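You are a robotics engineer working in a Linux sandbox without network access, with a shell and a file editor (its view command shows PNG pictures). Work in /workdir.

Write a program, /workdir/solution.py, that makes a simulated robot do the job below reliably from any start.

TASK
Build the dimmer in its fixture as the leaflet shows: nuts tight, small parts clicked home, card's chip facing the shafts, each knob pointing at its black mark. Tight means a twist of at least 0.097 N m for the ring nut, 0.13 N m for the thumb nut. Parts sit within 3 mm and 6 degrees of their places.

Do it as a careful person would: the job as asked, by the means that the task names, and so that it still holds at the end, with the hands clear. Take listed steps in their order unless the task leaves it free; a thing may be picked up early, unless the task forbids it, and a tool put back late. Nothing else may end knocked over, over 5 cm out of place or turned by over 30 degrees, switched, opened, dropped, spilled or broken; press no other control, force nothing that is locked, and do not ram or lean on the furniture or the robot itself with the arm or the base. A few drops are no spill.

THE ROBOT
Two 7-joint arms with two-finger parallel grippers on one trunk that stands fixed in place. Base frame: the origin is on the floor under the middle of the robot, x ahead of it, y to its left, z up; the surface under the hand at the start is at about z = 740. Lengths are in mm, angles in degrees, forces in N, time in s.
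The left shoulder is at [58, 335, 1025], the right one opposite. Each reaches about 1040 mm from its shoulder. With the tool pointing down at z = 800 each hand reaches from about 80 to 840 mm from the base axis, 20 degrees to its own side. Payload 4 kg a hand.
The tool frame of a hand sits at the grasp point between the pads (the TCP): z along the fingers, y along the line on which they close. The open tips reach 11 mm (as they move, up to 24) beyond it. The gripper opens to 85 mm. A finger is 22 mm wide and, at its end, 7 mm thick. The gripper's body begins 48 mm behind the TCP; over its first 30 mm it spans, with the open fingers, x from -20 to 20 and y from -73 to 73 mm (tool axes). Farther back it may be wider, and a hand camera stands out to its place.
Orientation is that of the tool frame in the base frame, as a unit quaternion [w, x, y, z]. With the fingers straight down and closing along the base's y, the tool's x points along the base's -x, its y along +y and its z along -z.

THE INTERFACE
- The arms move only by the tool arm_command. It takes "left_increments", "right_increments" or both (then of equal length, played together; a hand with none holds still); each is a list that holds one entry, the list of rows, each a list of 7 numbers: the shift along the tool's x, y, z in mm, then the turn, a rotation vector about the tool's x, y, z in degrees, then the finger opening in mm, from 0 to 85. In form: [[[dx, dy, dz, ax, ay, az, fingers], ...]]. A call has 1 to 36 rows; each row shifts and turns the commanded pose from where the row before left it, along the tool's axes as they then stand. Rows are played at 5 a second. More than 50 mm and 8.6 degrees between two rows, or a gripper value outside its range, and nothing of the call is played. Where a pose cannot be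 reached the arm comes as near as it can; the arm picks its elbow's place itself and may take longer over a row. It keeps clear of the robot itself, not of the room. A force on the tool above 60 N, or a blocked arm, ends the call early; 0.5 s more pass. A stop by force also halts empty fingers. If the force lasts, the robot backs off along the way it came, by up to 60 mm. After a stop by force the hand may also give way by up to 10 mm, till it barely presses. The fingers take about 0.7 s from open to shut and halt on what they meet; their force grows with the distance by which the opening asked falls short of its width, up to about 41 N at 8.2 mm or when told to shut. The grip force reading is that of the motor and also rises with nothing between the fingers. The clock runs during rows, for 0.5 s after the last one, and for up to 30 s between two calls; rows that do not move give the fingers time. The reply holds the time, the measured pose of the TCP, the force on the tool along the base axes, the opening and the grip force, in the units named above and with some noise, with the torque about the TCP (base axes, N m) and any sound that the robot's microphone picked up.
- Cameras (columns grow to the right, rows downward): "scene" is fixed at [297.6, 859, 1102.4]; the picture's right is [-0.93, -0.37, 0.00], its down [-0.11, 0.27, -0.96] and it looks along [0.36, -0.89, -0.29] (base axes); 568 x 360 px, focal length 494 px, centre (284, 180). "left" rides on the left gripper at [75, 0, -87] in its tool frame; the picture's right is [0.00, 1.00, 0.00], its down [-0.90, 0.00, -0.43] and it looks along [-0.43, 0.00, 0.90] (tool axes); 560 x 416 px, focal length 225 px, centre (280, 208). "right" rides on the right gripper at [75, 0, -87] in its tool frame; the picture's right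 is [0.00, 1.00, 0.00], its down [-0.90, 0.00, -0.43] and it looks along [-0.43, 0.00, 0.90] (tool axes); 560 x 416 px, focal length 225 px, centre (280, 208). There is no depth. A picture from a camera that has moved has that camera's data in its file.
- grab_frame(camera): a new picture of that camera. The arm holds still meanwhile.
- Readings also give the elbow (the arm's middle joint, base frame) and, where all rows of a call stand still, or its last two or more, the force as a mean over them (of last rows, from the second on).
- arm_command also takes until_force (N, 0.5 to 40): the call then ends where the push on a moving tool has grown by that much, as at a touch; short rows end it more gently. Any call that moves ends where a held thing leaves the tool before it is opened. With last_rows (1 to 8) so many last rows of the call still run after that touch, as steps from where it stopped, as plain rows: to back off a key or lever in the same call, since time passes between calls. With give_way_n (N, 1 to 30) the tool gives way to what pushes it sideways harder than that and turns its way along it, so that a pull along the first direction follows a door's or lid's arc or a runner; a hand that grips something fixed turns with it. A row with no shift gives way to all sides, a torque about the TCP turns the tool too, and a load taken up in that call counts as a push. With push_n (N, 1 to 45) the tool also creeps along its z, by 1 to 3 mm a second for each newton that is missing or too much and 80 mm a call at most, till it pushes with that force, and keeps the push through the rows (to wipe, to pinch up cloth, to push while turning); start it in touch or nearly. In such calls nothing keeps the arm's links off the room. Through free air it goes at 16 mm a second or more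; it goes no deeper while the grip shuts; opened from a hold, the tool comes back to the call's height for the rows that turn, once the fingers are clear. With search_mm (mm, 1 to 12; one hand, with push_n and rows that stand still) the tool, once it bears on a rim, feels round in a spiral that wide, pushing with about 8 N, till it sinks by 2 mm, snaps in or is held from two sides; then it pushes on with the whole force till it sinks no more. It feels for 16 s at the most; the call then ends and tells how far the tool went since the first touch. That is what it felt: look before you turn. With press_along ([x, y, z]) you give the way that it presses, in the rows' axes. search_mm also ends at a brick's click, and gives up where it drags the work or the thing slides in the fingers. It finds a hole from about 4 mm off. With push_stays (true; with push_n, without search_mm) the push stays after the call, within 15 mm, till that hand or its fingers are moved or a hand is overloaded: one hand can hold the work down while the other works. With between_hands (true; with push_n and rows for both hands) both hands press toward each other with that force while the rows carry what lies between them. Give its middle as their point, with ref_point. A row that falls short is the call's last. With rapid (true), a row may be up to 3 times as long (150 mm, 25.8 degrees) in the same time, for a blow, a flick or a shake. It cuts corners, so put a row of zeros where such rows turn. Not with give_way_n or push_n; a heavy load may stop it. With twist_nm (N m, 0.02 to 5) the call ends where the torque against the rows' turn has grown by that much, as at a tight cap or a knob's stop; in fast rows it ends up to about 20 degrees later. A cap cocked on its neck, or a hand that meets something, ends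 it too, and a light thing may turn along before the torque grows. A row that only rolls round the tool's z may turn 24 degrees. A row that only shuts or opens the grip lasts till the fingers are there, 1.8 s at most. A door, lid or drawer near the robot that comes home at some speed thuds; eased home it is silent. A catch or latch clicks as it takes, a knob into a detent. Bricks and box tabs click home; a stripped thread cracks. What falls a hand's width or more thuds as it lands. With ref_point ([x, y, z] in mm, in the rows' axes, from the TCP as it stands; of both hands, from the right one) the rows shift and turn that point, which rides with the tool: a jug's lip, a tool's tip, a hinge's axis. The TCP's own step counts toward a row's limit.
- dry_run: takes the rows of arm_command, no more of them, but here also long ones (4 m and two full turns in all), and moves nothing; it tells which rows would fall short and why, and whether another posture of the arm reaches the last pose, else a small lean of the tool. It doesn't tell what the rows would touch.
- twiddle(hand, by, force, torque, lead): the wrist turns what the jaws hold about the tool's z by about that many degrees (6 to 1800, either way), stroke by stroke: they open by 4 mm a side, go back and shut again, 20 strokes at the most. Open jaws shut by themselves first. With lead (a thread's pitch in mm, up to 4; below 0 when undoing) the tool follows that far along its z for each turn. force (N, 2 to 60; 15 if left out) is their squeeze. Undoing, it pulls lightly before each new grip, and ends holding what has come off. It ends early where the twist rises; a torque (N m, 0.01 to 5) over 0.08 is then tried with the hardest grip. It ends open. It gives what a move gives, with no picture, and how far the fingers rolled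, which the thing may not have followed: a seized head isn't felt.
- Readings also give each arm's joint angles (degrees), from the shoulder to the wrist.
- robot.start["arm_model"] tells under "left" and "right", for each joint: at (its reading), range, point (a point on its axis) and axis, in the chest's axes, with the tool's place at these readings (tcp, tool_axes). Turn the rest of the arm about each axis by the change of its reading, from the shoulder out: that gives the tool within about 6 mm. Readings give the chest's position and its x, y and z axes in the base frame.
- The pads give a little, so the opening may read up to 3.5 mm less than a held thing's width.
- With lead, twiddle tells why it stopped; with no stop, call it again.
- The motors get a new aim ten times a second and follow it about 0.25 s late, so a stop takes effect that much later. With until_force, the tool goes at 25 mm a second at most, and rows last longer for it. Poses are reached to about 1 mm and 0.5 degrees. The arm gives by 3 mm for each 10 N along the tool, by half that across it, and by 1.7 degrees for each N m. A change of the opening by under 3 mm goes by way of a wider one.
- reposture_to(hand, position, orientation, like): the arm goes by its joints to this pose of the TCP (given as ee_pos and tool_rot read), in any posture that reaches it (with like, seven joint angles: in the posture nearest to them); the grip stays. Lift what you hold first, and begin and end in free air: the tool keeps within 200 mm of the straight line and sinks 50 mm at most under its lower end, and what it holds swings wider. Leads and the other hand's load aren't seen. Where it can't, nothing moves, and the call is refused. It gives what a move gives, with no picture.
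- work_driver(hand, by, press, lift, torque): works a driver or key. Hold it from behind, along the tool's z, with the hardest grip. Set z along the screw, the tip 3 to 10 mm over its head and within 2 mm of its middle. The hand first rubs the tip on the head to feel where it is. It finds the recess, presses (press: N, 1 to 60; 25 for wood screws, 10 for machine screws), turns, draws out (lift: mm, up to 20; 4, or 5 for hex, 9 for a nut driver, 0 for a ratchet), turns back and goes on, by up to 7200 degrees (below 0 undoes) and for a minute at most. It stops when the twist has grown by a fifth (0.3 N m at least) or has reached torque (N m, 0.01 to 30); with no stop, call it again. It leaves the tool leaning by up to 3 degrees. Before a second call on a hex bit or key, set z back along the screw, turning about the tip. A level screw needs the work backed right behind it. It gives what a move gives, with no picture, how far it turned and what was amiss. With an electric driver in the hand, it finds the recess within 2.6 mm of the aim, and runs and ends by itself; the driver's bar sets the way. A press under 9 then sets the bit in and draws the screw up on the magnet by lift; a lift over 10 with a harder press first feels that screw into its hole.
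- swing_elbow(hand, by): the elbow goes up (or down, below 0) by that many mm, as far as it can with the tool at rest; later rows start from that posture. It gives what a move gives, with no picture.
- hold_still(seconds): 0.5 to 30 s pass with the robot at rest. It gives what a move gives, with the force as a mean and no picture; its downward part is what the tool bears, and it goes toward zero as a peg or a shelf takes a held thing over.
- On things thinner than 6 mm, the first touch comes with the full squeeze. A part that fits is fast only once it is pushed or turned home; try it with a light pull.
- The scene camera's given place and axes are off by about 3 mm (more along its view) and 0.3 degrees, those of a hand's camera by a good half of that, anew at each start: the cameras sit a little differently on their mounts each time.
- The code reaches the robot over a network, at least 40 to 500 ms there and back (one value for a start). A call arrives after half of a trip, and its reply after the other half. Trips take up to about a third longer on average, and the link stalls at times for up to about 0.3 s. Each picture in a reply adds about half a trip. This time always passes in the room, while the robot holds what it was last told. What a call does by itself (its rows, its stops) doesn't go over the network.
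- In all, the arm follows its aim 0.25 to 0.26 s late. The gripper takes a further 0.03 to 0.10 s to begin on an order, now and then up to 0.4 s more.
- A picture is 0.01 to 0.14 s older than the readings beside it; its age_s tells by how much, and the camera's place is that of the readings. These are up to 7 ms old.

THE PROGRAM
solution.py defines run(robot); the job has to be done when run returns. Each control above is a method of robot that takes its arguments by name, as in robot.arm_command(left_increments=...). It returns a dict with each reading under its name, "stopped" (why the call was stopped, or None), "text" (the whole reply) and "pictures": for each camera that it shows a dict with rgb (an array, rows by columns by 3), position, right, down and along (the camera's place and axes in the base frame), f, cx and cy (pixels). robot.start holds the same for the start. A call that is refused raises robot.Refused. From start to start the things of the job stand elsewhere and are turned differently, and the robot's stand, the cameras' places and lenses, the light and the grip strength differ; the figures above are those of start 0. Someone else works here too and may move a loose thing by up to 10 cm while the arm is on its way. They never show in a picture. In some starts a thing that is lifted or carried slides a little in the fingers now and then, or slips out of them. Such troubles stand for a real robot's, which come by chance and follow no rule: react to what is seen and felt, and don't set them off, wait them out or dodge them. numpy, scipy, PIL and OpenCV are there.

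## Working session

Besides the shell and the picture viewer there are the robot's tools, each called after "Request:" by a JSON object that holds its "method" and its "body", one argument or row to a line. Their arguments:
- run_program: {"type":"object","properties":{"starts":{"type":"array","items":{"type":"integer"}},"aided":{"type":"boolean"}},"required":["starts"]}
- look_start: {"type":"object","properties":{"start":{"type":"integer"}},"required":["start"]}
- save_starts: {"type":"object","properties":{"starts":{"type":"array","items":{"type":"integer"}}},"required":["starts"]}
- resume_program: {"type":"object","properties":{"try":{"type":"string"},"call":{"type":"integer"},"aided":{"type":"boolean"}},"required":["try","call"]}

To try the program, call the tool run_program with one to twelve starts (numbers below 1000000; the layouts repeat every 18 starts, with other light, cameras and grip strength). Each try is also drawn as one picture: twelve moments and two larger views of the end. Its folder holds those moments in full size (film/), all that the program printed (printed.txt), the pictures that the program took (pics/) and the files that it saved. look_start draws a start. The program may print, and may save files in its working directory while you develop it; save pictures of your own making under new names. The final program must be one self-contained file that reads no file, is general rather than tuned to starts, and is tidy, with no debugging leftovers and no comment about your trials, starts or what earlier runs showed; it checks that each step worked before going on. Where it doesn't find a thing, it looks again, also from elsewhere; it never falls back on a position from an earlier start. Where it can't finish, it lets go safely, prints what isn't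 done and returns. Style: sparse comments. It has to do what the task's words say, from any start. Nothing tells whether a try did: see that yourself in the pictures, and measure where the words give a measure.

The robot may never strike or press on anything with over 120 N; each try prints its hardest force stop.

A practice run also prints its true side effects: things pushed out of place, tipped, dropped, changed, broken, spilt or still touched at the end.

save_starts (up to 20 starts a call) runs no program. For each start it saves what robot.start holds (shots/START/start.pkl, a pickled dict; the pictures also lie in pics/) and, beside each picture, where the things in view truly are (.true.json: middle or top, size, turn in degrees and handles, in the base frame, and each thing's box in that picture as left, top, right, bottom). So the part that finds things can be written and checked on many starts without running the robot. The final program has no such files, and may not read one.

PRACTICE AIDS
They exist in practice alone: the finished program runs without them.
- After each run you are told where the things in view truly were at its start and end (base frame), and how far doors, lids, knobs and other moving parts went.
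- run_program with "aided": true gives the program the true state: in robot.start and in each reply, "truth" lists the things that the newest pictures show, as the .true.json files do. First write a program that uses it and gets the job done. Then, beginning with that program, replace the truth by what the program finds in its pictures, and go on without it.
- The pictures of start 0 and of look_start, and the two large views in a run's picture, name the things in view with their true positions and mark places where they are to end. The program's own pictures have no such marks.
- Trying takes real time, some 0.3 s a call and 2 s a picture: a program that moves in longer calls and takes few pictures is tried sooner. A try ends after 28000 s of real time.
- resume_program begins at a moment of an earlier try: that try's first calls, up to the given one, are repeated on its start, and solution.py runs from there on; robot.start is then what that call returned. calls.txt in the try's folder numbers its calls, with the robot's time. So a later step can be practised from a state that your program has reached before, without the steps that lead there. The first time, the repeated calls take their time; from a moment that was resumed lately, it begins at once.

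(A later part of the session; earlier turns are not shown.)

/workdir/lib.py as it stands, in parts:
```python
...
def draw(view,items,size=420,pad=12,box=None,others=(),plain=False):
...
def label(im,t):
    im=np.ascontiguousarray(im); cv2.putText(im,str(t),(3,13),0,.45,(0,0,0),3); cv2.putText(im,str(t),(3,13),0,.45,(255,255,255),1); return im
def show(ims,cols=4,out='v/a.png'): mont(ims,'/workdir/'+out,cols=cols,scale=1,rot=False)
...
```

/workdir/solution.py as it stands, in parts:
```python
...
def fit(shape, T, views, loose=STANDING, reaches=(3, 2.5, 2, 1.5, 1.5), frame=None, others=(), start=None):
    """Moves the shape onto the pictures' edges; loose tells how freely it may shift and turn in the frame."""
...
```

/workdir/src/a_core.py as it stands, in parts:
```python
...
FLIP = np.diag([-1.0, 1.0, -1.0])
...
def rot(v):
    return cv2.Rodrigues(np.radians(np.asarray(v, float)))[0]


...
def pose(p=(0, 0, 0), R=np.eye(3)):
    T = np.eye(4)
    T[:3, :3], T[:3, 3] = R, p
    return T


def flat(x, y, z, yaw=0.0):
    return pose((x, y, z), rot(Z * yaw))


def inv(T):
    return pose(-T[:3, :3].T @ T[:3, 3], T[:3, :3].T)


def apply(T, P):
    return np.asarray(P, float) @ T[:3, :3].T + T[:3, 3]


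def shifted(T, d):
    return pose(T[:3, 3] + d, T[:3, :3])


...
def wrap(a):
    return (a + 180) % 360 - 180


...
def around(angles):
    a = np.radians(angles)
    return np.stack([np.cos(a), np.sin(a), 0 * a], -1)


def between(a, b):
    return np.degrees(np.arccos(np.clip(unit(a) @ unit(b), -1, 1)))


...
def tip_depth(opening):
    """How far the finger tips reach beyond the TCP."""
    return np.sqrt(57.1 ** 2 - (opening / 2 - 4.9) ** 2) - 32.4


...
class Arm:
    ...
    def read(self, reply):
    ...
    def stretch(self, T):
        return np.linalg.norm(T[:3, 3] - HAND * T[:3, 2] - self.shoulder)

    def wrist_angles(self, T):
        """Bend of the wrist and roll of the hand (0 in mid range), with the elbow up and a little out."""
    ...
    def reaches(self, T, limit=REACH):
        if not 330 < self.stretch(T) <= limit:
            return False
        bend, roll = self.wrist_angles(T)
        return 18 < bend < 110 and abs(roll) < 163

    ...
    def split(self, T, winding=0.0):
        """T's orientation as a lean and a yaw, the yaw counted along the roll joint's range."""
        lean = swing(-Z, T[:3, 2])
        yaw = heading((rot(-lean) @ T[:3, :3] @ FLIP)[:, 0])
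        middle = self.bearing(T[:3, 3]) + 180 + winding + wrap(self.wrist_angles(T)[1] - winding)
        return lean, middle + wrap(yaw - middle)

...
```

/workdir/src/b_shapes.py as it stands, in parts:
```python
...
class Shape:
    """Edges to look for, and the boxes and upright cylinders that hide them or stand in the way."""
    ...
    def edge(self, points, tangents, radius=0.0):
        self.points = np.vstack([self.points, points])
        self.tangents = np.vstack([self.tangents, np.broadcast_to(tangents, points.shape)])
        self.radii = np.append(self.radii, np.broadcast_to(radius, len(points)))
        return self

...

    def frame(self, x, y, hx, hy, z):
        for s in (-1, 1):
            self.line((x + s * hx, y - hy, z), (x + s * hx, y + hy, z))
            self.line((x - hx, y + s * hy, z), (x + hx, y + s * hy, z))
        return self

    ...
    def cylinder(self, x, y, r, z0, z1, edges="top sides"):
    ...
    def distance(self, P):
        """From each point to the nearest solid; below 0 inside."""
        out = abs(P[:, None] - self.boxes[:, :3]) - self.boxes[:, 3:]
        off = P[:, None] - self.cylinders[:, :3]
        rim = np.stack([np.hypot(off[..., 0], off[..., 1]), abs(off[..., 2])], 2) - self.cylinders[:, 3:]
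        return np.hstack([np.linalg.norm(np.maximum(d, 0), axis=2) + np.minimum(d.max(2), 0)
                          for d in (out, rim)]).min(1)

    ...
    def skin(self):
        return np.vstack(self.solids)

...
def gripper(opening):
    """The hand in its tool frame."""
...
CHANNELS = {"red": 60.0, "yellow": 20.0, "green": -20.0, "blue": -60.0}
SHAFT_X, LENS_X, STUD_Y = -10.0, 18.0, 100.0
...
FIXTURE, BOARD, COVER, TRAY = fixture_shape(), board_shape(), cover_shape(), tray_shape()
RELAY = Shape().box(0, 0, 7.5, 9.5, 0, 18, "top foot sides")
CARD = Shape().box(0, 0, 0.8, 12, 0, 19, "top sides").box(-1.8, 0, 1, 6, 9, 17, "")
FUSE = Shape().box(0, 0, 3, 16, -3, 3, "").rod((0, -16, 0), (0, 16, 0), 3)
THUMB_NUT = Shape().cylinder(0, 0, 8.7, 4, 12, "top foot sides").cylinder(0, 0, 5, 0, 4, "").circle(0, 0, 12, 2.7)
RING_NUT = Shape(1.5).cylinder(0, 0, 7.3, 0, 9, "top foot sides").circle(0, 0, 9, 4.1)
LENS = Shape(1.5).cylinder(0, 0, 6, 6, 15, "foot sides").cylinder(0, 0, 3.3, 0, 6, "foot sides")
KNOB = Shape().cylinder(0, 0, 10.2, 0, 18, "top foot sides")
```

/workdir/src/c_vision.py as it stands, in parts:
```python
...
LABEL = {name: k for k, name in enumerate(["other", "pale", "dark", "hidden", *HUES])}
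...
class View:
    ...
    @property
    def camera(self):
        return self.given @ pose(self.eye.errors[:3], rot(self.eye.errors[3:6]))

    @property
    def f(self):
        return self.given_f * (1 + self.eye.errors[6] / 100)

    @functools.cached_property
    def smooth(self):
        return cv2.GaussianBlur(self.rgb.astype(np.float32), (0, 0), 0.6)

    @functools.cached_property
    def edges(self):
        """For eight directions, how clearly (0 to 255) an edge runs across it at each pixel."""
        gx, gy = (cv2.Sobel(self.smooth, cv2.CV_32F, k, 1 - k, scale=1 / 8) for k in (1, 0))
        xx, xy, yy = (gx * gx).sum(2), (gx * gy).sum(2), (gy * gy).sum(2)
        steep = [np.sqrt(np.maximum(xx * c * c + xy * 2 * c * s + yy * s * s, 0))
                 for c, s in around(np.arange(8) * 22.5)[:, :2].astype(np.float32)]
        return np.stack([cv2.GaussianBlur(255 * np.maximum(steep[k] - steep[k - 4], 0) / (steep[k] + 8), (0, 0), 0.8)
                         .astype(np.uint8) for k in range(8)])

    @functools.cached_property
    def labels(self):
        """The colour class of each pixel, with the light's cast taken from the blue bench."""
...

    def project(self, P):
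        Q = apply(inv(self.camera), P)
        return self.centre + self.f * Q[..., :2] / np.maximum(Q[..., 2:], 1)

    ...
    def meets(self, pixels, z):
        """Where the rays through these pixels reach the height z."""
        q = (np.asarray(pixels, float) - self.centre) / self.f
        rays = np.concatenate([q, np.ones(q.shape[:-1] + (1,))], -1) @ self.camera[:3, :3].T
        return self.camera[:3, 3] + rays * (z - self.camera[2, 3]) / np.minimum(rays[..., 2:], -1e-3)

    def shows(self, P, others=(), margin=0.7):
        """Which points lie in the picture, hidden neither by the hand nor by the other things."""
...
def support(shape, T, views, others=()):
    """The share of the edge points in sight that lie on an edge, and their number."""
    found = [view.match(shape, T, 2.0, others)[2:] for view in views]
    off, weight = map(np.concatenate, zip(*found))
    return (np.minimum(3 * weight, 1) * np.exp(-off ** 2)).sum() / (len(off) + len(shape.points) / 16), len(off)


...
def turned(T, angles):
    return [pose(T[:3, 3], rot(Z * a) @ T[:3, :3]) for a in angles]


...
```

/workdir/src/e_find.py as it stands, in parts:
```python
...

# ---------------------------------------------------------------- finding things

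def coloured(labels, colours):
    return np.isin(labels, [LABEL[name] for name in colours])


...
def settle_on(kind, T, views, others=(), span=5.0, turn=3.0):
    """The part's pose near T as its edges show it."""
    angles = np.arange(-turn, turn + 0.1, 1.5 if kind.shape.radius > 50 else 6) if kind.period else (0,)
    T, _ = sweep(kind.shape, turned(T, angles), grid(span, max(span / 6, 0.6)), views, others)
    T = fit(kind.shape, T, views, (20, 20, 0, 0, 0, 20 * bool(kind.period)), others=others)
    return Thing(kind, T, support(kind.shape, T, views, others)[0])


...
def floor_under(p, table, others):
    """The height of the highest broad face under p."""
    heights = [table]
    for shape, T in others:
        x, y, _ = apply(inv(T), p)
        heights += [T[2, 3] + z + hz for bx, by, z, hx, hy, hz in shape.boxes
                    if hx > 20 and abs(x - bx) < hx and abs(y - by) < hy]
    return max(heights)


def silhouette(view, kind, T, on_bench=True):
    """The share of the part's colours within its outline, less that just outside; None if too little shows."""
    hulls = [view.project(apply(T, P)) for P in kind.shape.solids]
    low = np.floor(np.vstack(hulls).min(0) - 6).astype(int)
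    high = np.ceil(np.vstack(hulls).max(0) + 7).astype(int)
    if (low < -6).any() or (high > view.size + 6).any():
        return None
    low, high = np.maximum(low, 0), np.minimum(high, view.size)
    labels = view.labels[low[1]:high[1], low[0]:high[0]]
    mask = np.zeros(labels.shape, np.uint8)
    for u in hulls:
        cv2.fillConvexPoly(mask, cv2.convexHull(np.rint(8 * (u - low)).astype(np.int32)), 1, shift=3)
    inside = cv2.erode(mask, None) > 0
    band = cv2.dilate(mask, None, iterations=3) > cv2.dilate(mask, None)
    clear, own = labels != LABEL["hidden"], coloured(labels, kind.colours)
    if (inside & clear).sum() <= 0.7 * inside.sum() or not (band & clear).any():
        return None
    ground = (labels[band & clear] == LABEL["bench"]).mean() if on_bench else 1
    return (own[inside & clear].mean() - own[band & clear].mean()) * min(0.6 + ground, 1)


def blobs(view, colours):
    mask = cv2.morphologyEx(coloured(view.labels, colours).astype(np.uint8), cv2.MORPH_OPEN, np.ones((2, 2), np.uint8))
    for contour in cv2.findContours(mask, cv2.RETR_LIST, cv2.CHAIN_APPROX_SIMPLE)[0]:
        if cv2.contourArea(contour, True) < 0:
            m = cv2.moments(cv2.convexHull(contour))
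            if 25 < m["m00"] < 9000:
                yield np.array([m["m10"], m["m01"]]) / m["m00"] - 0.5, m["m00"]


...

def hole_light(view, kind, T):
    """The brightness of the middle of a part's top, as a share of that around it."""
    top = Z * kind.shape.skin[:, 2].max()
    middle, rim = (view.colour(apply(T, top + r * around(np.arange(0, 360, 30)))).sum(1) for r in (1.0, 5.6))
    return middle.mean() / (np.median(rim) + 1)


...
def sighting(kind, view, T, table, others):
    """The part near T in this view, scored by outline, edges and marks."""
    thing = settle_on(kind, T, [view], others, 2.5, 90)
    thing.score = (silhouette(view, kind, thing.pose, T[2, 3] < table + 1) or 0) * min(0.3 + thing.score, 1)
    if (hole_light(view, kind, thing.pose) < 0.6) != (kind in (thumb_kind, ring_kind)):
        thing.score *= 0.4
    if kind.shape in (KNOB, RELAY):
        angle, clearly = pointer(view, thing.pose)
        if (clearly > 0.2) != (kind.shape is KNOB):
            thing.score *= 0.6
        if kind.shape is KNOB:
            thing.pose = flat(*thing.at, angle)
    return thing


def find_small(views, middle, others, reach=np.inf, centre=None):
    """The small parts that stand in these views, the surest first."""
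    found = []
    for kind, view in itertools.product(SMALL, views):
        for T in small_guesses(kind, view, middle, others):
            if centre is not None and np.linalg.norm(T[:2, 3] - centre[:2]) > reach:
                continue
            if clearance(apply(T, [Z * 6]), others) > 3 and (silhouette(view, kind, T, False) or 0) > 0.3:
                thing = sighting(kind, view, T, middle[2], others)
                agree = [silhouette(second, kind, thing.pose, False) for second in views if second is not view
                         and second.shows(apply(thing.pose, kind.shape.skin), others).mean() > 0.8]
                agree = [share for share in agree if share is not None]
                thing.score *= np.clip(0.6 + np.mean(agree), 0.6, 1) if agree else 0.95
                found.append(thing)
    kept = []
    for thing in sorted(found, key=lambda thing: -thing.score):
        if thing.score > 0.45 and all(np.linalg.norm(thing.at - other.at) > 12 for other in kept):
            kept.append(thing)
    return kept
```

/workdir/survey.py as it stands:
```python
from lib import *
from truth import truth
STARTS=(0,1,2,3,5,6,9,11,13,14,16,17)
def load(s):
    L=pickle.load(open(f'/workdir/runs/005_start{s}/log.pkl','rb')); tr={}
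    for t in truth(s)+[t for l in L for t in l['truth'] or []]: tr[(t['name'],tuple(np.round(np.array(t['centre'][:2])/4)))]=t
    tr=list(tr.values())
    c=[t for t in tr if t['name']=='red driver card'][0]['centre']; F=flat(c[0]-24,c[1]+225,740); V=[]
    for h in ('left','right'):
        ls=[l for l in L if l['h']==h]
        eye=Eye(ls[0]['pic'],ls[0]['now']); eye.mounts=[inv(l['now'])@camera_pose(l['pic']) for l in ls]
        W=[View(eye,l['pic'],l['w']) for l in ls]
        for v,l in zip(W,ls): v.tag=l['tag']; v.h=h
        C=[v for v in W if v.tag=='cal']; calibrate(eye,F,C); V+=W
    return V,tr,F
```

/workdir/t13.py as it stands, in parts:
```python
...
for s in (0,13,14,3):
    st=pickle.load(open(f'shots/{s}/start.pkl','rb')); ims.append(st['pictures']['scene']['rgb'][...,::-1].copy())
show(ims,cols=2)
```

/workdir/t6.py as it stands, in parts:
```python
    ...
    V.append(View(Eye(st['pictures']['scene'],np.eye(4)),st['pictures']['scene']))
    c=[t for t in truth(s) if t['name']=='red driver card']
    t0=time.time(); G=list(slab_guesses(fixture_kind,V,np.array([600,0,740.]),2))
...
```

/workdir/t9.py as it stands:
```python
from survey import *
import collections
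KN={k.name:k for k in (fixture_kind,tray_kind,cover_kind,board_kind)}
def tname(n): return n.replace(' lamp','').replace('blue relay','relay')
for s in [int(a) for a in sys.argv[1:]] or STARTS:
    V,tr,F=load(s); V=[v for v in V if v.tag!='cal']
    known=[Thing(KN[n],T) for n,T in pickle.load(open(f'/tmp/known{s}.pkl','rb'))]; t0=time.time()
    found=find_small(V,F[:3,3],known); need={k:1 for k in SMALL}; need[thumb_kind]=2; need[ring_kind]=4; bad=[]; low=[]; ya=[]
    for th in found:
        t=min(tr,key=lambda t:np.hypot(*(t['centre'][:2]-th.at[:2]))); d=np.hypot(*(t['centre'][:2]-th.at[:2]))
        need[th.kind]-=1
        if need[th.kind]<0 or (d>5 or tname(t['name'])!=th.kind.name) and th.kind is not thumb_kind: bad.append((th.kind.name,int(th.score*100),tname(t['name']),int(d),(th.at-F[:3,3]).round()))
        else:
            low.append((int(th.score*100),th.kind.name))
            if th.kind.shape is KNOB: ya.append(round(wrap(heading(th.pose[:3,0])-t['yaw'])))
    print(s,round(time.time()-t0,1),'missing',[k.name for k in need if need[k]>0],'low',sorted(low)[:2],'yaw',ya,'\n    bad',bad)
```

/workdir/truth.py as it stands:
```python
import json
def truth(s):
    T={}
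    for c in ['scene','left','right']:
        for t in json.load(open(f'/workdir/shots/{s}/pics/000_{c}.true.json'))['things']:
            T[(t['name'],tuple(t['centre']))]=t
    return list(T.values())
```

View /workdir/v/a.png

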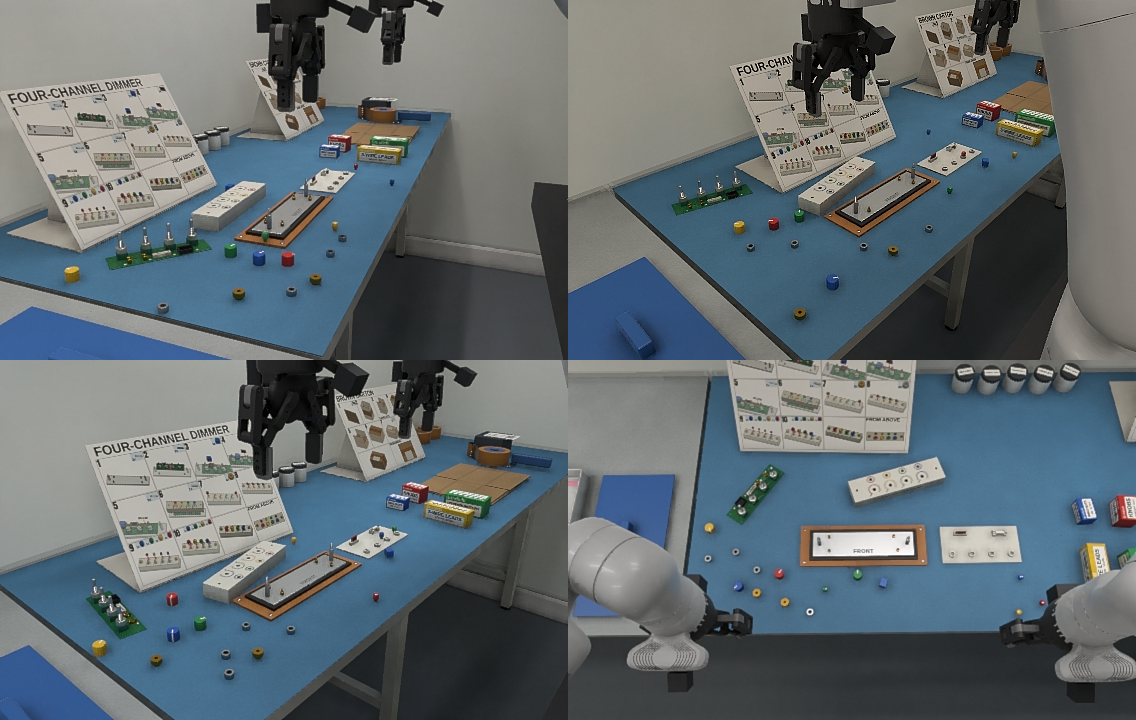

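```bash
cd /workdir && cat > src/d_plan.py <<'E'


# ---------------------------------------------------------------- parts and grips

@dataclasses.dataclass(eq=False)
class Grip:
    tool: np.ndarray
    width: float
    cost: float


def grips(places, width, low, yaws, pitches=range(-40, 41, 5), cost=0.0):
    """Tool poses in a part's frame whose lowest finger corner is at the height low."""
    found = []
    for (x, y), yaw, pitch in itertools.product(places, yaws, pitches):
        R = rot(Z * yaw) @ FLIP @ rot(Y * pitch)
        tip = np.array([x, y, low + 11 * abs(R[2, 0])]) + R[:, 0] * 10 * R[2, 0]
        found.append(Grip(pose(tip - tip_depth(width) * R[:, 2], R), width, cost + abs(pitch) / 5))
    return found


def clearance(P, others, enough=8.0):
    """The least distance from the points to these things, up to enough."""
    least = enough
    for shape, T in others:
        Q = apply(inv(T), P)
        Q = Q[((Q > shape.bounds[0] - enough) & (Q < shape.bounds[1] + enough)).all(1)]
        if len(Q):
            least = min(least, shape.distance(Q).min())
    return least


def room(shape, T, others, enough=8.0):
    """The least distance between a shape and these things, up to enough."""
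    near = [(other, U) for other, U in others
            if np.linalg.norm(T[:2, 3] - U[:2, 3]) < other.radius + shape.radius + enough]
    if not near:
        return enough
    theirs = np.vstack([apply(U, other.skin) for other, U in near])
    return min(clearance(apply(T, shape.skin), near, enough), clearance(theirs, [(shape, T)], enough))


@dataclasses.dataclass(eq=False)
class Kind:
    """A sort of part; period is the turn after which it looks the same, 0 if it is round."""
    name: str
    shape: Shape
    colours: tuple
    period: int = 0
    grips: list = ()
    face: Shape = None


@dataclasses.dataclass(eq=False)
class Thing:
    kind: Kind
    pose: np.ndarray
    score: float = 1.0

    def __iter__(self):
        return iter((self.kind.shape, self.pose))

    @property
    def at(self):
        return self.pose[:3, 3]


ALL_ROUND = range(0, 360, 15)
OFF_POINTER = [yaw for yaw in ALL_ROUND if abs(wrap(2 * yaw)) <= 120]
fixture_kind = Kind("fixture", FIXTURE, ("orange",), 180)
tray_kind = Kind("tray", TRAY, ("pale",), 360)
board_kind = Kind("board", BOARD, ("green",), 360,
                  [grip for y in CHANNELS.values() for yaw in ALL_ROUND if abs(wrap(2 * yaw)) >= 90
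                   for grip in grips([(SHAFT_X, y)], 16.5, 13.5, [yaw], cost=abs(y) / 10 - abs(wrap(2 * yaw)) / 90)])
cover_kind = Kind("cover", COVER, ("pale",), 360,
                  [grip for y in range(-60, 61, 20) for grip in grips([(0, y)], 58, 10, (90, 270), cost=abs(y) / 5)])
relay_kind = Kind("relay", RELAY, ("blue",), 180,
                  grips([(0, 0)], 19, 9, (0, 180)) + grips([(0, 0)], 15, 9, (90, 270)))
card_kind = Kind("card", CARD, ("red",), 360, grips([(-1, 0)], 3.6, 10, (90, 270)))
fuse_kind = Kind("fuse", FUSE, ("pale", "other"), 180, grips([(0, 0)], 32, -2.5, (0, 180)))
thumb_kind = Kind("thumb nut", THUMB_NUT, ("yellow", "orange"), 0, grips([(0, 0)], 17.6, 4.5, ALL_ROUND))
ring_kind = Kind("ring nut", RING_NUT, ("pale", "dark"), 0, grips([(0, 0)], 14.6, 2, ALL_ROUND),
                 Shape().cylinder(0, 0, 7.3, 8.8, 9))
lens_kinds = {colour: Kind(colour + " lens", LENS, (colour,), 0, grips([(0, 0)], 12, 8, ALL_ROUND))
              for colour in CHANNELS}
knob_kinds = {colour: Kind(colour + " knob", KNOB, (colour,), 0, grips([(0, 0)], 20.4, 7, OFF_POINTER))
              for colour in CHANNELS}
NUTS = (thumb_kind, ring_kind)
SMALL = [relay_kind, *NUTS, *lens_kinds.values(), *knob_kinds.values()]
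SPARE = 9.0


def posture_cost(arm, tool, opening, others):
    """How awkward it is to work at this pose, and to come down to it."""
    inward = -arm.side * (tool[1, 3] - arm.fixture[1, 3])
    if inward > 220 or not arm.reaches(tool):
        return np.inf
    gap = room(gripper(round(opening)), tool, others, 5.0)
    return ((5 - gap) ** 2 / 2 + 30 * (gap < 0.5) + max(inward, 0) / 100 + max(arm.stretch(tool) - 715, 0) / 10
            + (max(abs(arm.wrist_angles(tool)[1]) - 100, 0) / 30) ** 2)


def choose(arms, choices, T, goals, here, there, spare=SPARE):
    """The cheapest arm, grip and goal for taking a part from T; goals are in the fixture's frame."""
    best, known = (60.0, None, None, None), {}
    for grip in sorted(choices, key=lambda grip: grip.cost):
        for arm in arms if grip.cost < best[0] else ():
            cost = grip.cost + posture_cost(arm, T @ grip.tool, grip.width + spare, here)
            for goal in goals if cost < best[0] else ():
                tool = arm.fixture @ goal @ grip.tool
                key = arm, *np.round(tool[:3].ravel(), 1)
                if key not in known:
                    known[key] = posture_cost(arm, tool, grip.width + SPARE - 2, there), arm.split(tool)[1]
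                total = cost + known[key][0] + abs(known[key][1] - arm.split(T @ grip.tool)[1]) / 200
                best = min(best, (total, arm, grip, goal), key=lambda plan: plan[0])
    return best
E
python - <<'E'
p='/workdir/src/e_find.py'; s=open(p).read()
s='\n\n'+s[s.index('# ---------------------------------------------------------------- finding things'):]
s=s.replace("for P in kind.shape.solids]","for P in (kind.face or kind.shape).solids]")
old=s[s.index('def blobs('):s.index('def hole_light')]
new='''def blobs(mask):
    mask = cv2.morphologyEx(mask.astype(np.uint8), cv2.MORPH_OPEN, np.ones((2, 2), np.uint8))
    for contour in cv2.findContours(mask, cv2.RETR_LIST, cv2.CHAIN_APPROX_SIMPLE)[0]:
        if cv2.contourArea(contour, True) < 0:
            m = cv2.moments(cv2.convexHull(contour))
            yield np.array([m["m10"], m["m01"]]) / m["m00"] - 0.5, m["m00"]


def small_guesses(kind, view, middle, others):
    """Poses at which a blob of the part's colour, or a nut's dark hole, has about the right size."""
    P, masks = kind.shape.skin, [coloured(view.labels, kind.colours)]
    if kind in NUTS:
        P, masks = Z * P[:, 2].max() + (3.6 if kind is ring_kind else 2.6) * around(np.arange(0, 360, 30)), [view.holes]
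    height = P[:, 2].mean()
    for pixel, area in blobs(masks[0]):
        p = view.meets(pixel, middle[2] + height)
        if area > 2 and abs(p[0] - middle[0]) < 400 and abs(p[1] - middle[1]) < 560:
            floor = floor_under(p, middle[2], others)
            T = flat(*view.meets(pixel, floor + height)[:2], floor)
            outline = cv2.convexHull(view.project(apply(T, P)).astype(np.float32))
            if 0.3 < area / (cv2.contourArea(outline) + 1e-6) < 1.7:
                yield T


'''
s=s.replace(old,new).replace("(kind in (thumb_kind, ring_kind))","(kind in NUTS)")
s=s.replace('''    P, masks = kind.shape.skin, [coloured(view.labels, kind.colours)]
    if kind in NUTS:
        P, masks = Z * P[:, 2].max() + (3.6 if kind is ring_kind else 2.6) * around(np.arange(0, 360, 30)), [view.holes]
''','''    P, mask = kind.shape.skin, coloured(view.labels, kind.colours)
    if kind in NUTS:
        P, mask = Z * P[:, 2].max() + (3.6 if kind is ring_kind else 2.6) * around(ALL_ROUND), view.holes
''').replace("blobs(masks[0])","blobs(mask)")
s=s.replace('''            if clearance(apply(T, [Z * 6]), others) > 3 and (sil''','''            free = clearance(apply(T, [Z * (14 if kind.shape is LENS else 5)]), others) > 3
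            if free and (sil''')
open(p,'w').write(s)
p='/workdir/src/c_vision.py'; s=open(p).read()
s=s.replace('''    def project(self''','''    @functools.cached_property
    def holes(self):
        """Small dark spots with light all round them."""
        light = self.smooth.max(2)
        round_ = cv2.getStructuringElement(cv2.MORPH_ELLIPSE, (21, 21))
        return (light < 0.42 * cv2.morphologyEx(light, cv2.MORPH_CLOSE, round_)) & (self.labels != LABEL["hidden"])

    def project(self''')
open(p,'w').write(s)
p='/workdir/src/b_shapes.py'; s=open(p).read()
s=s.replace('''    @functools.cached_property
    def radius''','''    @functools.cached_property
    def bounds(self):
        return self.skin.min(0), self.skin.max(0)

    @functools.cached_property
    def radius''')
open(p,'w').write(s)
E
python t9.py
```

```text
0 3.9 missing ['thumb nut', 'ring nut'] low [(79, 'ring nut'), (82, 'relay')] yaw [-133, -134, -133, -135] 
    bad [('yellow lens', 65, 'dimmer board', 26, array([142., 268.,   2.])), ('blue knob', 57, 'red lens', 159, array([  57., -535.,    0.])), ('yellow lens', 54, 'thumb nut', 2, array([-48., 321.,  -0.]))]
1 3.8 missing [] low [(75, 'ring nut'), (80, 'ring nut')] yaw [-134, -137, -133, -134] 
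    bad [('relay', 95, 'relay', 5, array([ 166., -306.,   -0.])), ('yellow lens', 49, 'dimmer board', 54, array([197., 167.,   2.]))]
2 3.3 missing ['relay', 'thumb nut'] low [(72, 'blue knob'), (80, 'green lens')] yaw [-133, -135, -134, -129] 
    bad [('yellow lens', 59, 'dimmer board', 29, array([103., 280.,   2.])), ('yellow lens', 52, 'ring nut', 50, array([-135.,  339.,   -0.])), ('green knob', 50, 'dimmer board', 48, array([ 53., 339.,   2.])), ('yellow lens', 48, 'dimmer board', 51, array([111., 258.,   2.]))]
3 2.8 missing [] low [(70, 'blue knob'), (70, 'ring nut')] yaw [-132, -136, -137, -132] 
    bad [('blue knob', 59, 'ceramic fuse', 225, array([  58., -538.,    0.])), ('yellow lens', 50, 'dimmer board', 54, array([189., 237.,   2.])), ('yellow lens', 49, 'dimmer board', 30, array([169., 251.,   2.]))]
5 2.8 missing ['thumb nut'] low [(73, 'green knob'), (73, 'ring nut')] yaw [-137, -136, -136, -132] 
    bad [('yellow lens', 56, 'dimmer board', 55, array([130., 303.,   2.]))]
6 3.4 missing ['thumb nut', 'ring nut', 'yellow knob'] low [(82, 'green lens'), (87, 'blue knob')] yaw [-132, -132, -137] 
    bad [('yellow lens', 55, 'thumb nut', 3, array([-137.,  332.,   -0.]))]
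9 3.0 missing ['relay', 'thumb nut'] low [(68, 'blue knob'), (87, 'red lens')] yaw [-135, -134, -134, -134] 
    bad [('yellow lens', 68, 'thumb nut', 3, array([ -6., 255.,  -0.])), ('blue knob', 57, 'ceramic fuse', 222, array([  59., -535.,   -0.]))]
11 3.0 missing ['thumb nut', 'ring nut', 'blue lens'] low [(67, 'yellow lens'), (79, 'blue knob')] yaw [-135, -135, -133, -138] 
    bad [('blue knob', 58, 'ceramic fuse', 221, array([  59., -534.,   -0.])), ('yellow lens', 56, 'dimmer board', 54, array([159., 157.,   2.])), ('yellow lens', 50, 'dimmer board', 31, array([155., 181.,   2.]))]
13 4.1 missing [] low [(64, 'blue knob'), (75, 'green lens')] yaw [-138, -137, -135, -138] 
    bad []
14 4.2 missing ['thumb nut'] low [(82, 'blue lens'), (90, 'ring nut')] yaw [-136, -136, -134, -136] 
    bad [('yellow lens', 67, 'thumb nut', 4, array([  5., 350.,   0.])), ('blue knob', 58, 'green lens', 209, array([  60., -538.,    0.])), ('yellow lens', 51, 'dimmer board', 50, array([133., 306.,   2.]))]
16 3.5 missing ['thumb nut', 'ring nut'] low [(70, 'ring nut'), (72, 'red lens')] yaw [-134, -133, -135, -136] 
    bad [('yellow knob', 58, 'thumb nut', 2, array([-46., 196.,  -0.])), ('blue knob', 56, 'green lens', 166, array([  57., -534.,   -0.])), ('yellow lens', 46, 'dimmer board', 51, array([129., 241.,   2.]))]
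17 3.2 missing ['thumb nut'] low [(68, 'blue knob'), (70, 'ring nut')] yaw [-135, -133, -136, -136] 
    bad [('blue knob', 56, 'ceramic fuse', 226, array([  59., -539.,    0.])), ('yellow lens', 48, 'dimmer board', 26, array([-105.,  -17.,    2.]))]
```

```bash
cd /workdir && python - <<'E'
p='/workdir/src/e_find.py'; s=open(p).read()
old=s[s.index('def small_guesses('):s.index('def hole_light')]
new='''def small_guesses(kind, view, middle, others):
    """Poses at which a blob of the part's colour, or a nut's dark hole, has about the right size."""
    signs = [((kind.face or kind.shape).skin, coloured(view.labels, kind.colours))]
    if kind in NUTS:
        signs.append((Z * kind.shape.bounds[1][2] + (3.6 if kind is ring_kind else 2.6) * around(ALL_ROUND), view.holes))
    for P, mask in signs:
        height = P[:, 2].mean()
        for pixel, area in blobs(mask):
            p = view.meets(pixel, middle[2] + height)
            if area > 2 and abs(p[0] - middle[0]) < 400 and abs(p[1] - middle[1]) < 560:
                floor = floor_under(p, middle[2], others)
                T = flat(*view.meets(pixel, floor + height)[:2], floor)
                outline = cv2.convexHull(view.project(apply(T, P)).astype(np.float32))
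                if 0.35 < area / (cv2.contourArea(outline) + 1e-6) < 1.8:
                    yield T


'''
s=s.replace(old,new)
s=s.replace('''    heights = [table]
    for shape, T in others:
''','''    heights = [table]
    for shape, T in [thing for thing in others if thing.kind in (fixture_kind, tray_kind)]:
''').replace('''"""The height of the highest broad face under p."""''','''"""The height of the bench, the fixture or the tray at p."""''')
s=s.replace('''            free = clearance(apply(T, [Z * (14 if kind.shape is LENS else 5)]), others) > 3
''','''            free = all(clearance(apply(T, [Z * (10 if other.kind is tray_kind and kind.shape is LENS else 4)]), [other]) > 3
                       for other in others)
''')
open(p,'w').write(s)
E
python t9.py
```

```text
0 3.4 missing ['ring nut'] low [(79, 'ring nut'), (82, 'relay')] yaw [-133, -134, -133, -135] 
    bad [('blue knob', 57, 'red lens', 159, array([  57., -535.,    0.]))]
1 3.7 missing [] low [(75, 'ring nut'), (80, 'ring nut')] yaw [-134, -137, -133, -134] 
    bad [('relay', 95, 'relay', 5, array([ 166., -306.,   -0.]))]
2 3.0 missing ['relay'] low [(72, 'blue knob'), (80, 'green lens')] yaw [-133, -135, -134, -129] 
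    bad []
3 3.0 missing [] low [(70, 'blue knob'), (70, 'ring nut')] yaw [-132, -136, -137, -132] 
    bad [('blue knob', 59, 'ceramic fuse', 225, array([  58., -538.,    0.]))]
5 2.5 missing [] low [(73, 'green knob'), (73, 'ring nut')] yaw [-137, -136, -136, -132] 
    bad []
6 3.3 missing ['yellow knob'] low [(74, 'thumb nut'), (82, 'green lens')] yaw [-132, -132, -137] 
    bad []
9 2.9 missing ['relay'] low [(68, 'blue knob'), (87, 'red lens')] yaw [-135, -134, -134, -134] 
    bad [('blue knob', 57, 'ceramic fuse', 222, array([  59., -535.,   -0.]))]
11 3.1 missing ['blue lens'] low [(67, 'yellow lens'), (79, 'blue knob')] yaw [-135, -135, -133, -138] 
    bad [('blue knob', 58, 'ceramic fuse', 221, array([  59., -534.,   -0.]))]
13 4.2 missing [] low [(64, 'blue knob'), (75, 'green lens')] yaw [-138, -137, -135, -138] 
    bad []
14 3.9 missing [] low [(82, 'blue lens'), (88, 'thumb nut')] yaw [-136, -136, -134, -136] 
    bad [('blue knob', 58, 'green lens', 209, array([  60., -538.,    0.]))]
16 4.3 missing ['ring nut'] low [(70, 'ring nut'), (72, 'red lens')] yaw [-134, -133, -135, -136] 
    bad [('blue knob', 56, 'green lens', 166, array([  57., -534.,   -0.]))]
17 3.8 missing [] low [(68, 'blue knob'), (70, 'ring nut')] yaw [-135, -133, -136, -136] 
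    bad [('blue knob', 56, 'ceramic fuse', 226, array([  59., -539.,    0.]))]
```

```bash
cd /workdir && cat > t14.py <<'E'
from survey import *
KN={k.name:k for k in (fixture_kind,tray_kind,cover_kind,board_kind)}
ims=[]
for s,kind,p in ((0,ring_kind,(29,389)),(16,ring_kind,(-133,368)),(11,lens_kinds['blue'],(-71,-163)),(13,knob_kinds['blue'],None)):
    V,tr,F=load(s); V=[v for v in V if v.tag!='cal']
    known=[Thing(KN[n],T) for n,T in pickle.load(open(f'/tmp/known{s}.pkl','rb'))]
    p=F[:3,3]+(*p,0) if p else np.array([[t for t in tr if t['name']==kind.name][0]['centre'][:2]+[740]][0]); T=flat(*p)
    for v in V:
        u=v.project(p+Z*9)
        if (u>0).all() and (u<v.size).all():
            G=[G for G in small_guesses(kind,v,F[:3,3],known) if np.linalg.norm(G[:3,3]-p)<15]
            print(s,v.tag,len(G),silhouette(v,kind,T),[(silhouette(v,kind,g,False),hole_light(v,kind,g),settle_on(kind,g,[v],known,2.5).score,sighting(kind,v,g,740,known).score) for g in G])
            ims.append(draw(v,[(kind.shape,T)],200,box=(*(u-22),*(u+22))))
            pal=np.array([(255,0,255),(255,255,255),(0,0,0),(90,90,90),(0,0,255),(0,128,255),(0,255,255),(0,200,0),(255,0,0),(200,150,100)],np.uint8)
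            x,y=np.maximum(u.astype(int)-22,0); ims.append(cv2.resize(pal[v.labels[y:y+44,x:x+44]],(200,200),interpolation=0))
show(ims,cols=6)
E
python t14.py
```

```text
0 near 0 0.5161290322580645 []
0 far 0 0.6875 []
16 near 2 1.0 [(np.float64(1.0), np.float32(0.16824542), np.float64(0.8302516504945404), np.float64(1.0)), (np.float64(0.9875), np.float32(0.17347622), np.float64(0.8293790861367943), np.float64(1.0))]
16 far 0 None []
11 near 1 0.8210526315789474 [(np.float64(0.7708333333333334), np.float32(1.1032692), np.float64(0.3993065803883437), np.float64(0.29755848180665634))]
11 far 0 None []
13 near 1 0.8883116883116883 [(np.float64(0.8848167539267016), np.float32(0.9906412), np.float64(0.46549676667661394), np.float64(0.6819880284937105))]
13 far 0 None []
```

View /workdir/v/a.png

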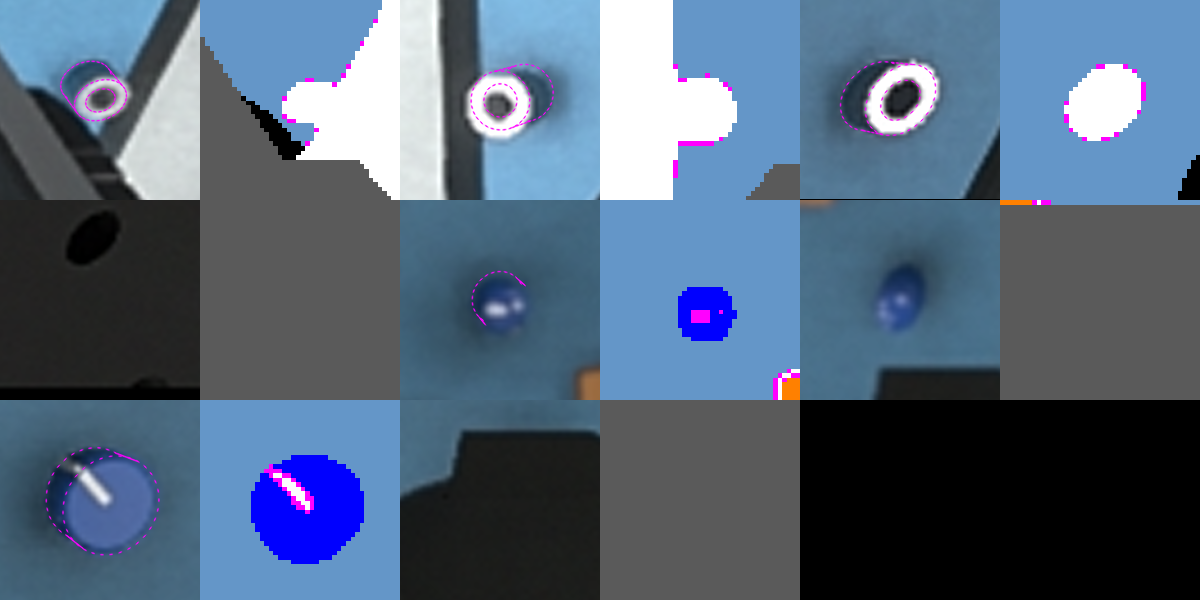

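```bash
cd /workdir && python - <<'E'
p='/workdir/src/b_shapes.py'; s=open(p).read()
s=s.replace('''    def frame(self''','''    def ball(self, centre, radius):
        return self.edge(np.tile(centre, (24, 1)), around(np.arange(24) * 15), radius)

    def frame(self''')
s=s.replace('''LENS = Shape(1.5).cylinder(0, 0, 6, 6, 15, "foot sides").cylinder(0, 0, 3.3, 0, 6, "foot sides")''',
'''LENS = Shape(1.5).cylinder(0, 0, 6, 6, 12.5, "foot sides").cylinder(0, 0, 3.3, 0, 6, "foot sides")
LENS.ball((0, 0, 12), 6).cylinder(0, 0, 4.3, 12.5, 16.2, "").cylinder(0, 0, 2, 16, 17.7, "")''')
open(p,'w').write(s)
E
cat > t11.py <<'E'
from survey import *
ims=[]
for s in (0,3,9,11):
    V,tr,F=load(s)
    for t in tr:
        if 'lens' in t['name']:
            T=flat(*t['centre'][:2],t['foot_top_z'][0]); ok=[v for v in V if v.shows(apply(T,KNOB.skin)).all()]
            for v in sorted(ok,key=lambda v:np.linalg.norm(v.camera[:3,3]-T[:3,3]))[:2]:
                U=fit(LENS,T,[v],(20,20,0,0,0,0))
                ims.append(label(draw(v,[(LENS,U)],180,6),f"{np.linalg.norm(v.camera[:3,3]-T[:3,3]):.0f} {support(LENS,U,[v])[0]:.2f} {(U-T)[:2,3].round(1)}"))
show(ims[:28],cols=7)
E
python t11.py
```

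```text
(no output)
```

View /workdir/v/a.png

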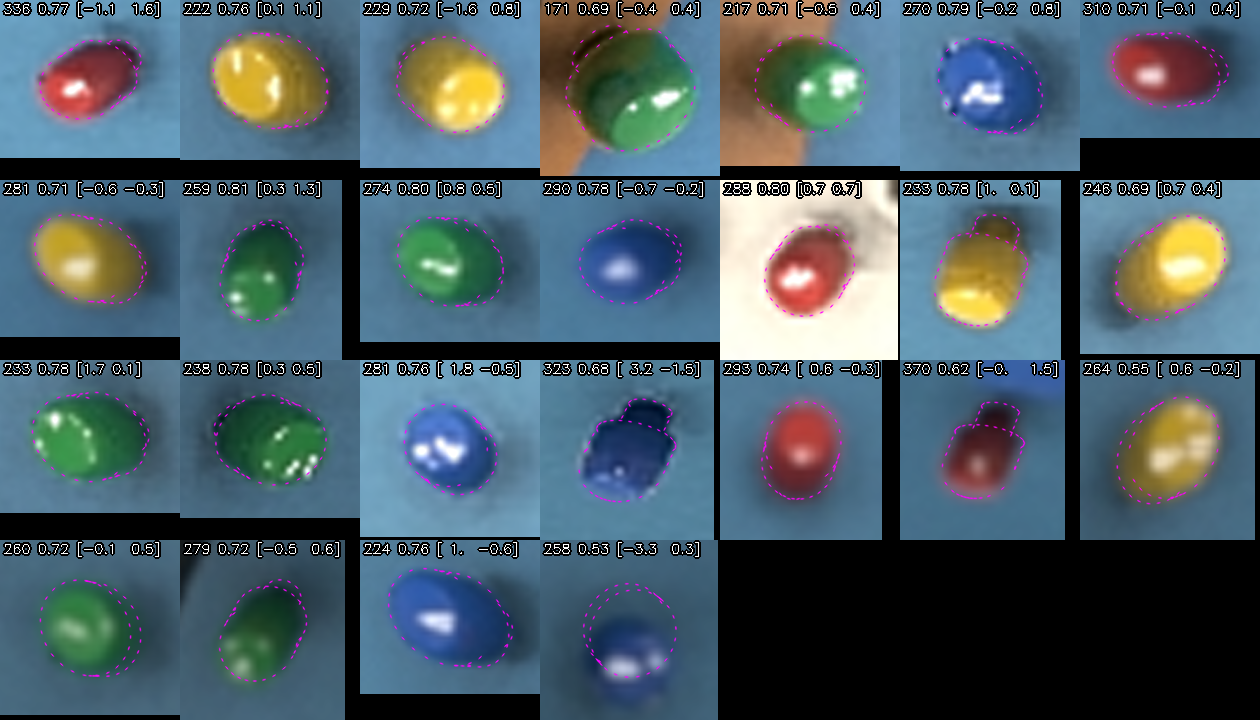

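```bash
cd /workdir && python - <<'E'
p='/workdir/src/e_find.py'; s=open(p).read()
old=s[s.index('def blobs('):s.index('def hole_light')]
new='''def hull(pixels):
    """The middle and the area of the pixels' convex hull."""
    m = cv2.moments(cv2.convexHull(pixels.astype(np.float32)))
    return np.array([m["m10"], m["m01"]]) / (m["m00"] + 1e-9), m["m00"]


def blobs(mask):
    mask = cv2.morphologyEx(mask.astype(np.uint8), cv2.MORPH_OPEN, np.ones((2, 2), np.uint8))
    contours = cv2.findContours(mask, cv2.RETR_LIST, cv2.CHAIN_APPROX_SIMPLE)[0]
    return [hull(contour - 0.5) for contour in contours if cv2.contourArea(contour, True) < -2]


def small_guesses(kind, view, middle, others):
    """Poses at which a blob of the part's colour, or a nut's dark hole, has about the right size."""
    signs = [((kind.face or kind.shape).skin, coloured(view.labels, kind.colours))]
    if kind in NUTS:
        hole = (3.6 if kind is ring_kind else 2.6) * around(ALL_ROUND)
        signs.append((hole + Z * kind.shape.bounds[1][2], view.holes))
    for P, mask in signs:
        for pixel, area in blobs(mask):
            p = view.meets(pixel, middle[2] + P[:, 2].mean())
            if abs(p[0] - middle[0]) < 400 and abs(p[1] - middle[1]) < 560:
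                T = flat(*p[:2], floor_under(p, middle[2], others))
                centre, expected = hull(view.project(apply(T, P)))
                if 0.35 * expected < area < 1.8 * expected:
                    yield shifted(T, p - view.meets(centre, p[2]))


'''
s=s.replace(old,new)
s=s.replace('''    thing = settle_on(kind, T, [view], others, 2.5, 90)
''','''    if kind.period:
        thing = settle_on(kind, T, [view], others, 1.5, 90)
    else:
        T = fit(kind.shape, T, [view], (20, 20, 0, 0, 0, 0), (2, 1.5, 1.5), others=others)
        thing = Thing(kind, T, support(kind.shape, T, [view], others)[0])
''')
s=s.replace('''    angles = np.arange(-turn, turn + 0.1, 1.5 if kind.shape.radius > 50 else 6) if kind.period else (0,)
''','''    angles = np.arange(-turn, turn + 0.1, 1.5 if kind.shape.radius > 50 else 6)
''').replace("(20, 20, 0, 0, 0, 20 * bool(kind.period)), others","others")
open(p,'w').write(s)
p='/workdir/src/c_vision.py'; s=open(p).read()
s=s.replace("light < 0.42 *","light < 0.5 *")
open(p,'w').write(s)
E
python t9.py
cat > t15.py <<'E'
from lib import *
from truth import truth
KN={k.name:k for k in (cover_kind,board_kind,card_kind,fuse_kind,*SMALL)}
def tname(n): return n.replace(' lamp','').replace('blue relay','relay').replace('dimmer ','').replace('red driver ','').replace('ceramic ','')
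for s in [int(a) for a in sys.argv[1:]] or range(18):
    st=pickle.load(open(f'shots/{s}/start.pkl','rb'))
    class Rb: start=st
    arms=[Arm(Rb,h) for h in ('left','right')]; tr=truth(s)
    c=[t for t in tr if t['name']=='red driver card'][0]['centre']; F=flat(c[0]-24,c[1]+225,740)
    for a in arms: a.fixture=F
    loose=[]
    for t in tr:
        k=KN[tname(t['name'])]; z=t['foot_top_z'][0]+3*(k is fuse_kind)
        loose.append(Thing(k,flat(*t['centre'][:2],z,t['yaw']+(-135 if k.shape is KNOB else 90))))
    fixed=[(FIXTURE,F),(TRAY,F@flat(0,-270,0))]; out=[]; t0=time.time()
    B=[(BOARD,F@flat(0,0,20))]; C=B+[(COVER,F@flat(0,0,14))]+[(KNOB,F@flat(-10,y,55)) for y in ()]
    for th in loose:
        k=th.kind; y=CHANNELS.get(k.name.split()[0],20)
        goal,there={'board':(flat(0,0,20),[]),'cover':(flat(0,0,14),[]),'relay':(flat(13,40,22.5),B),'card':(flat(13,0,22),B),'fuse':(flat(13,-40,29.5),B),'thumb':(flat(0,100,48),C),'ring':(flat(-10,20,49),C),'lens':(flat(18,y,38),C),'knob':(flat(-10,y,55,135),C+[(KNOB,F@flat(-10,y+40,55))])}[[w for w in k.name.split() if w not in CHANNELS][0]]
        goals=turned(goal,range(0,360,k.period or 15) if k.shape is not KNOB else (0,))
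        cost,a,g,goal=choose(arms,k.grips,th.pose,goals,[o for o in loose if o is not th]+fixed,there+fixed)
        if cost>6: out.append(f"{k.name}:{cost:.0f}"+(f"{a.name[0]}p{between(g.tool[:3,2],-Z):.0f}" if a else 'NONE'))
    print(s,F[:2,3],round(time.time()-t0,1),out)
E
python t15.py
```

```text
0 3.9 missing [] low [(68, 'ring nut'), (79, 'ring nut')] yaw [-133, -134, -133, -135] 
    bad [('blue knob', 57, 'red lens', 156, array([  56., -533.,   -0.]))]
1 4.2 missing [] low [(75, 'ring nut'), (80, 'ring nut')] yaw [-134, -136, -133, -134] 
    bad [('relay', 95, 'relay', 5, array([ 166., -306.,   -0.]))]
2 3.3 missing ['relay'] low [(70, 'blue knob'), (82, 'green lens')] yaw [-133, -135, -134, -130] 
    bad []
3 3.3 missing [] low [(67, 'blue knob'), (70, 'ring nut')] yaw [-132, -137, -137, -132] 
    bad [('blue knob', 58, 'ceramic fuse', 225, array([  58., -538.,    0.]))]
5 2.6 missing [] low [(67, 'green knob'), (73, 'blue knob')] yaw [-136, -136, -134, -133] 
    bad []
6 3.5 missing ['yellow knob'] low [(73, 'thumb nut'), (86, 'blue knob')] yaw [-132, -132, -136] 
    bad [('yellow lens', 47, 'yellow knob', 5, array([ 75., 359.,   0.]))]
9 3.0 missing ['relay'] low [(67, 'blue knob'), (87, 'red lens')] yaw [-134, -134, -134, -134] 
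    bad [('blue knob', 59, 'ceramic fuse', 222, array([  59., -534.,    0.]))]
11 2.9 missing [] low [(60, 'blue lens'), (71, 'yellow lens')] yaw [-135, -135, -134, -138] 
    bad [('blue knob', 53, 'ceramic fuse', 218, array([  57., -531.,    0.]))]
13 3.5 missing [] low [(66, 'blue knob'), (71, 'green lens')] yaw [-138, -137, -135, -138] 
    bad [('yellow lens', 46, 'dimmer cover', 183, array([242., -86.,   0.]))]
14 3.7 missing [] low [(81, 'blue lens'), (88, 'thumb nut')] yaw [-136, -136, -134, -136] 
    bad [('blue knob', 61, 'green lens', 207, array([  60., -537.,    0.]))]
16 3.6 missing ['ring nut'] low [(66, 'blue lens'), (70, 'ring nut')] yaw [-134, -133, -135, -136] 
    bad [('blue knob', 53, 'green lens', 164, array([  56., -532.,   -0.]))]
17 2.9 missing [] low [(68, 'blue knob'), (70, 'ring nut')] yaw [-135, -134, -136, -136] 
    bad [('blue knob', 59, 'ceramic fuse', 225, array([  59., -538.,    0.]))]
0 [640. -10.] 13.4 ['cover:60NONE', 'relay:52rp15', 'card:10rp0', 'fuse:11rp10', 'yellow knob:6lp20']
1 [640. -10.] 17.9 ['relay:44rp5', 'card:10rp0', 'fuse:11rp10']
2 [640. -60.] 9.1 ['card:10rp0', 'fuse:10rp15']
3 [740. -10.] 16.1 ['cover:60NONE', 'relay:49lp10', 'card:53rp30', 'fuse:48rp5']
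4 [690. -10.] 17.7 ['cover:60NONE', 'card:11rp0', 'fuse:46rp0']
5 [690. -10.] 15.5 ['board:60NONE', 'cover:6rp30', 'card:11rp0', 'fuse:46rp0']
6 [690. -60.] 17.8 ['cover:60NONE', 'card:10rp0']
7 [640.  40.] 12.1 ['card:10rp0', 'fuse:43rp5']
8 [640.  40.] 24.6 ['cover:9lp40', 'card:10rp0', 'fuse:43rp5']
9 [590. -10.] 17.9 ['card:10rp0', 'fuse:10rp15']
10 [640. -60.] 17.0 ['card:10rp0', 'fuse:10rp15']
11 [690.  40.] 11.0 ['cover:60NONE', 'relay:55rp20', 'card:48rp10', 'fuse:47rp0', 'red lens:6rp25']
12 [590.  40.] 14.6 ['card:10rp0', 'fuse:10rp15']
13 [540.  40.] 11.3 ['card:10rp0', 'fuse:10rp15']
14 [640.  40.] 11.5 ['card:10rp0', 'fuse:43rp5']
15 [ 590. -110.] 15.5 ['card:10rp0', 'fuse:10rp15']
16 [590. -60.] 11.9 ['card:10rp0', 'fuse:10rp15']
17 [640.  40.] 6.5 ['card:10rp0', 'fuse:43rp5']
```

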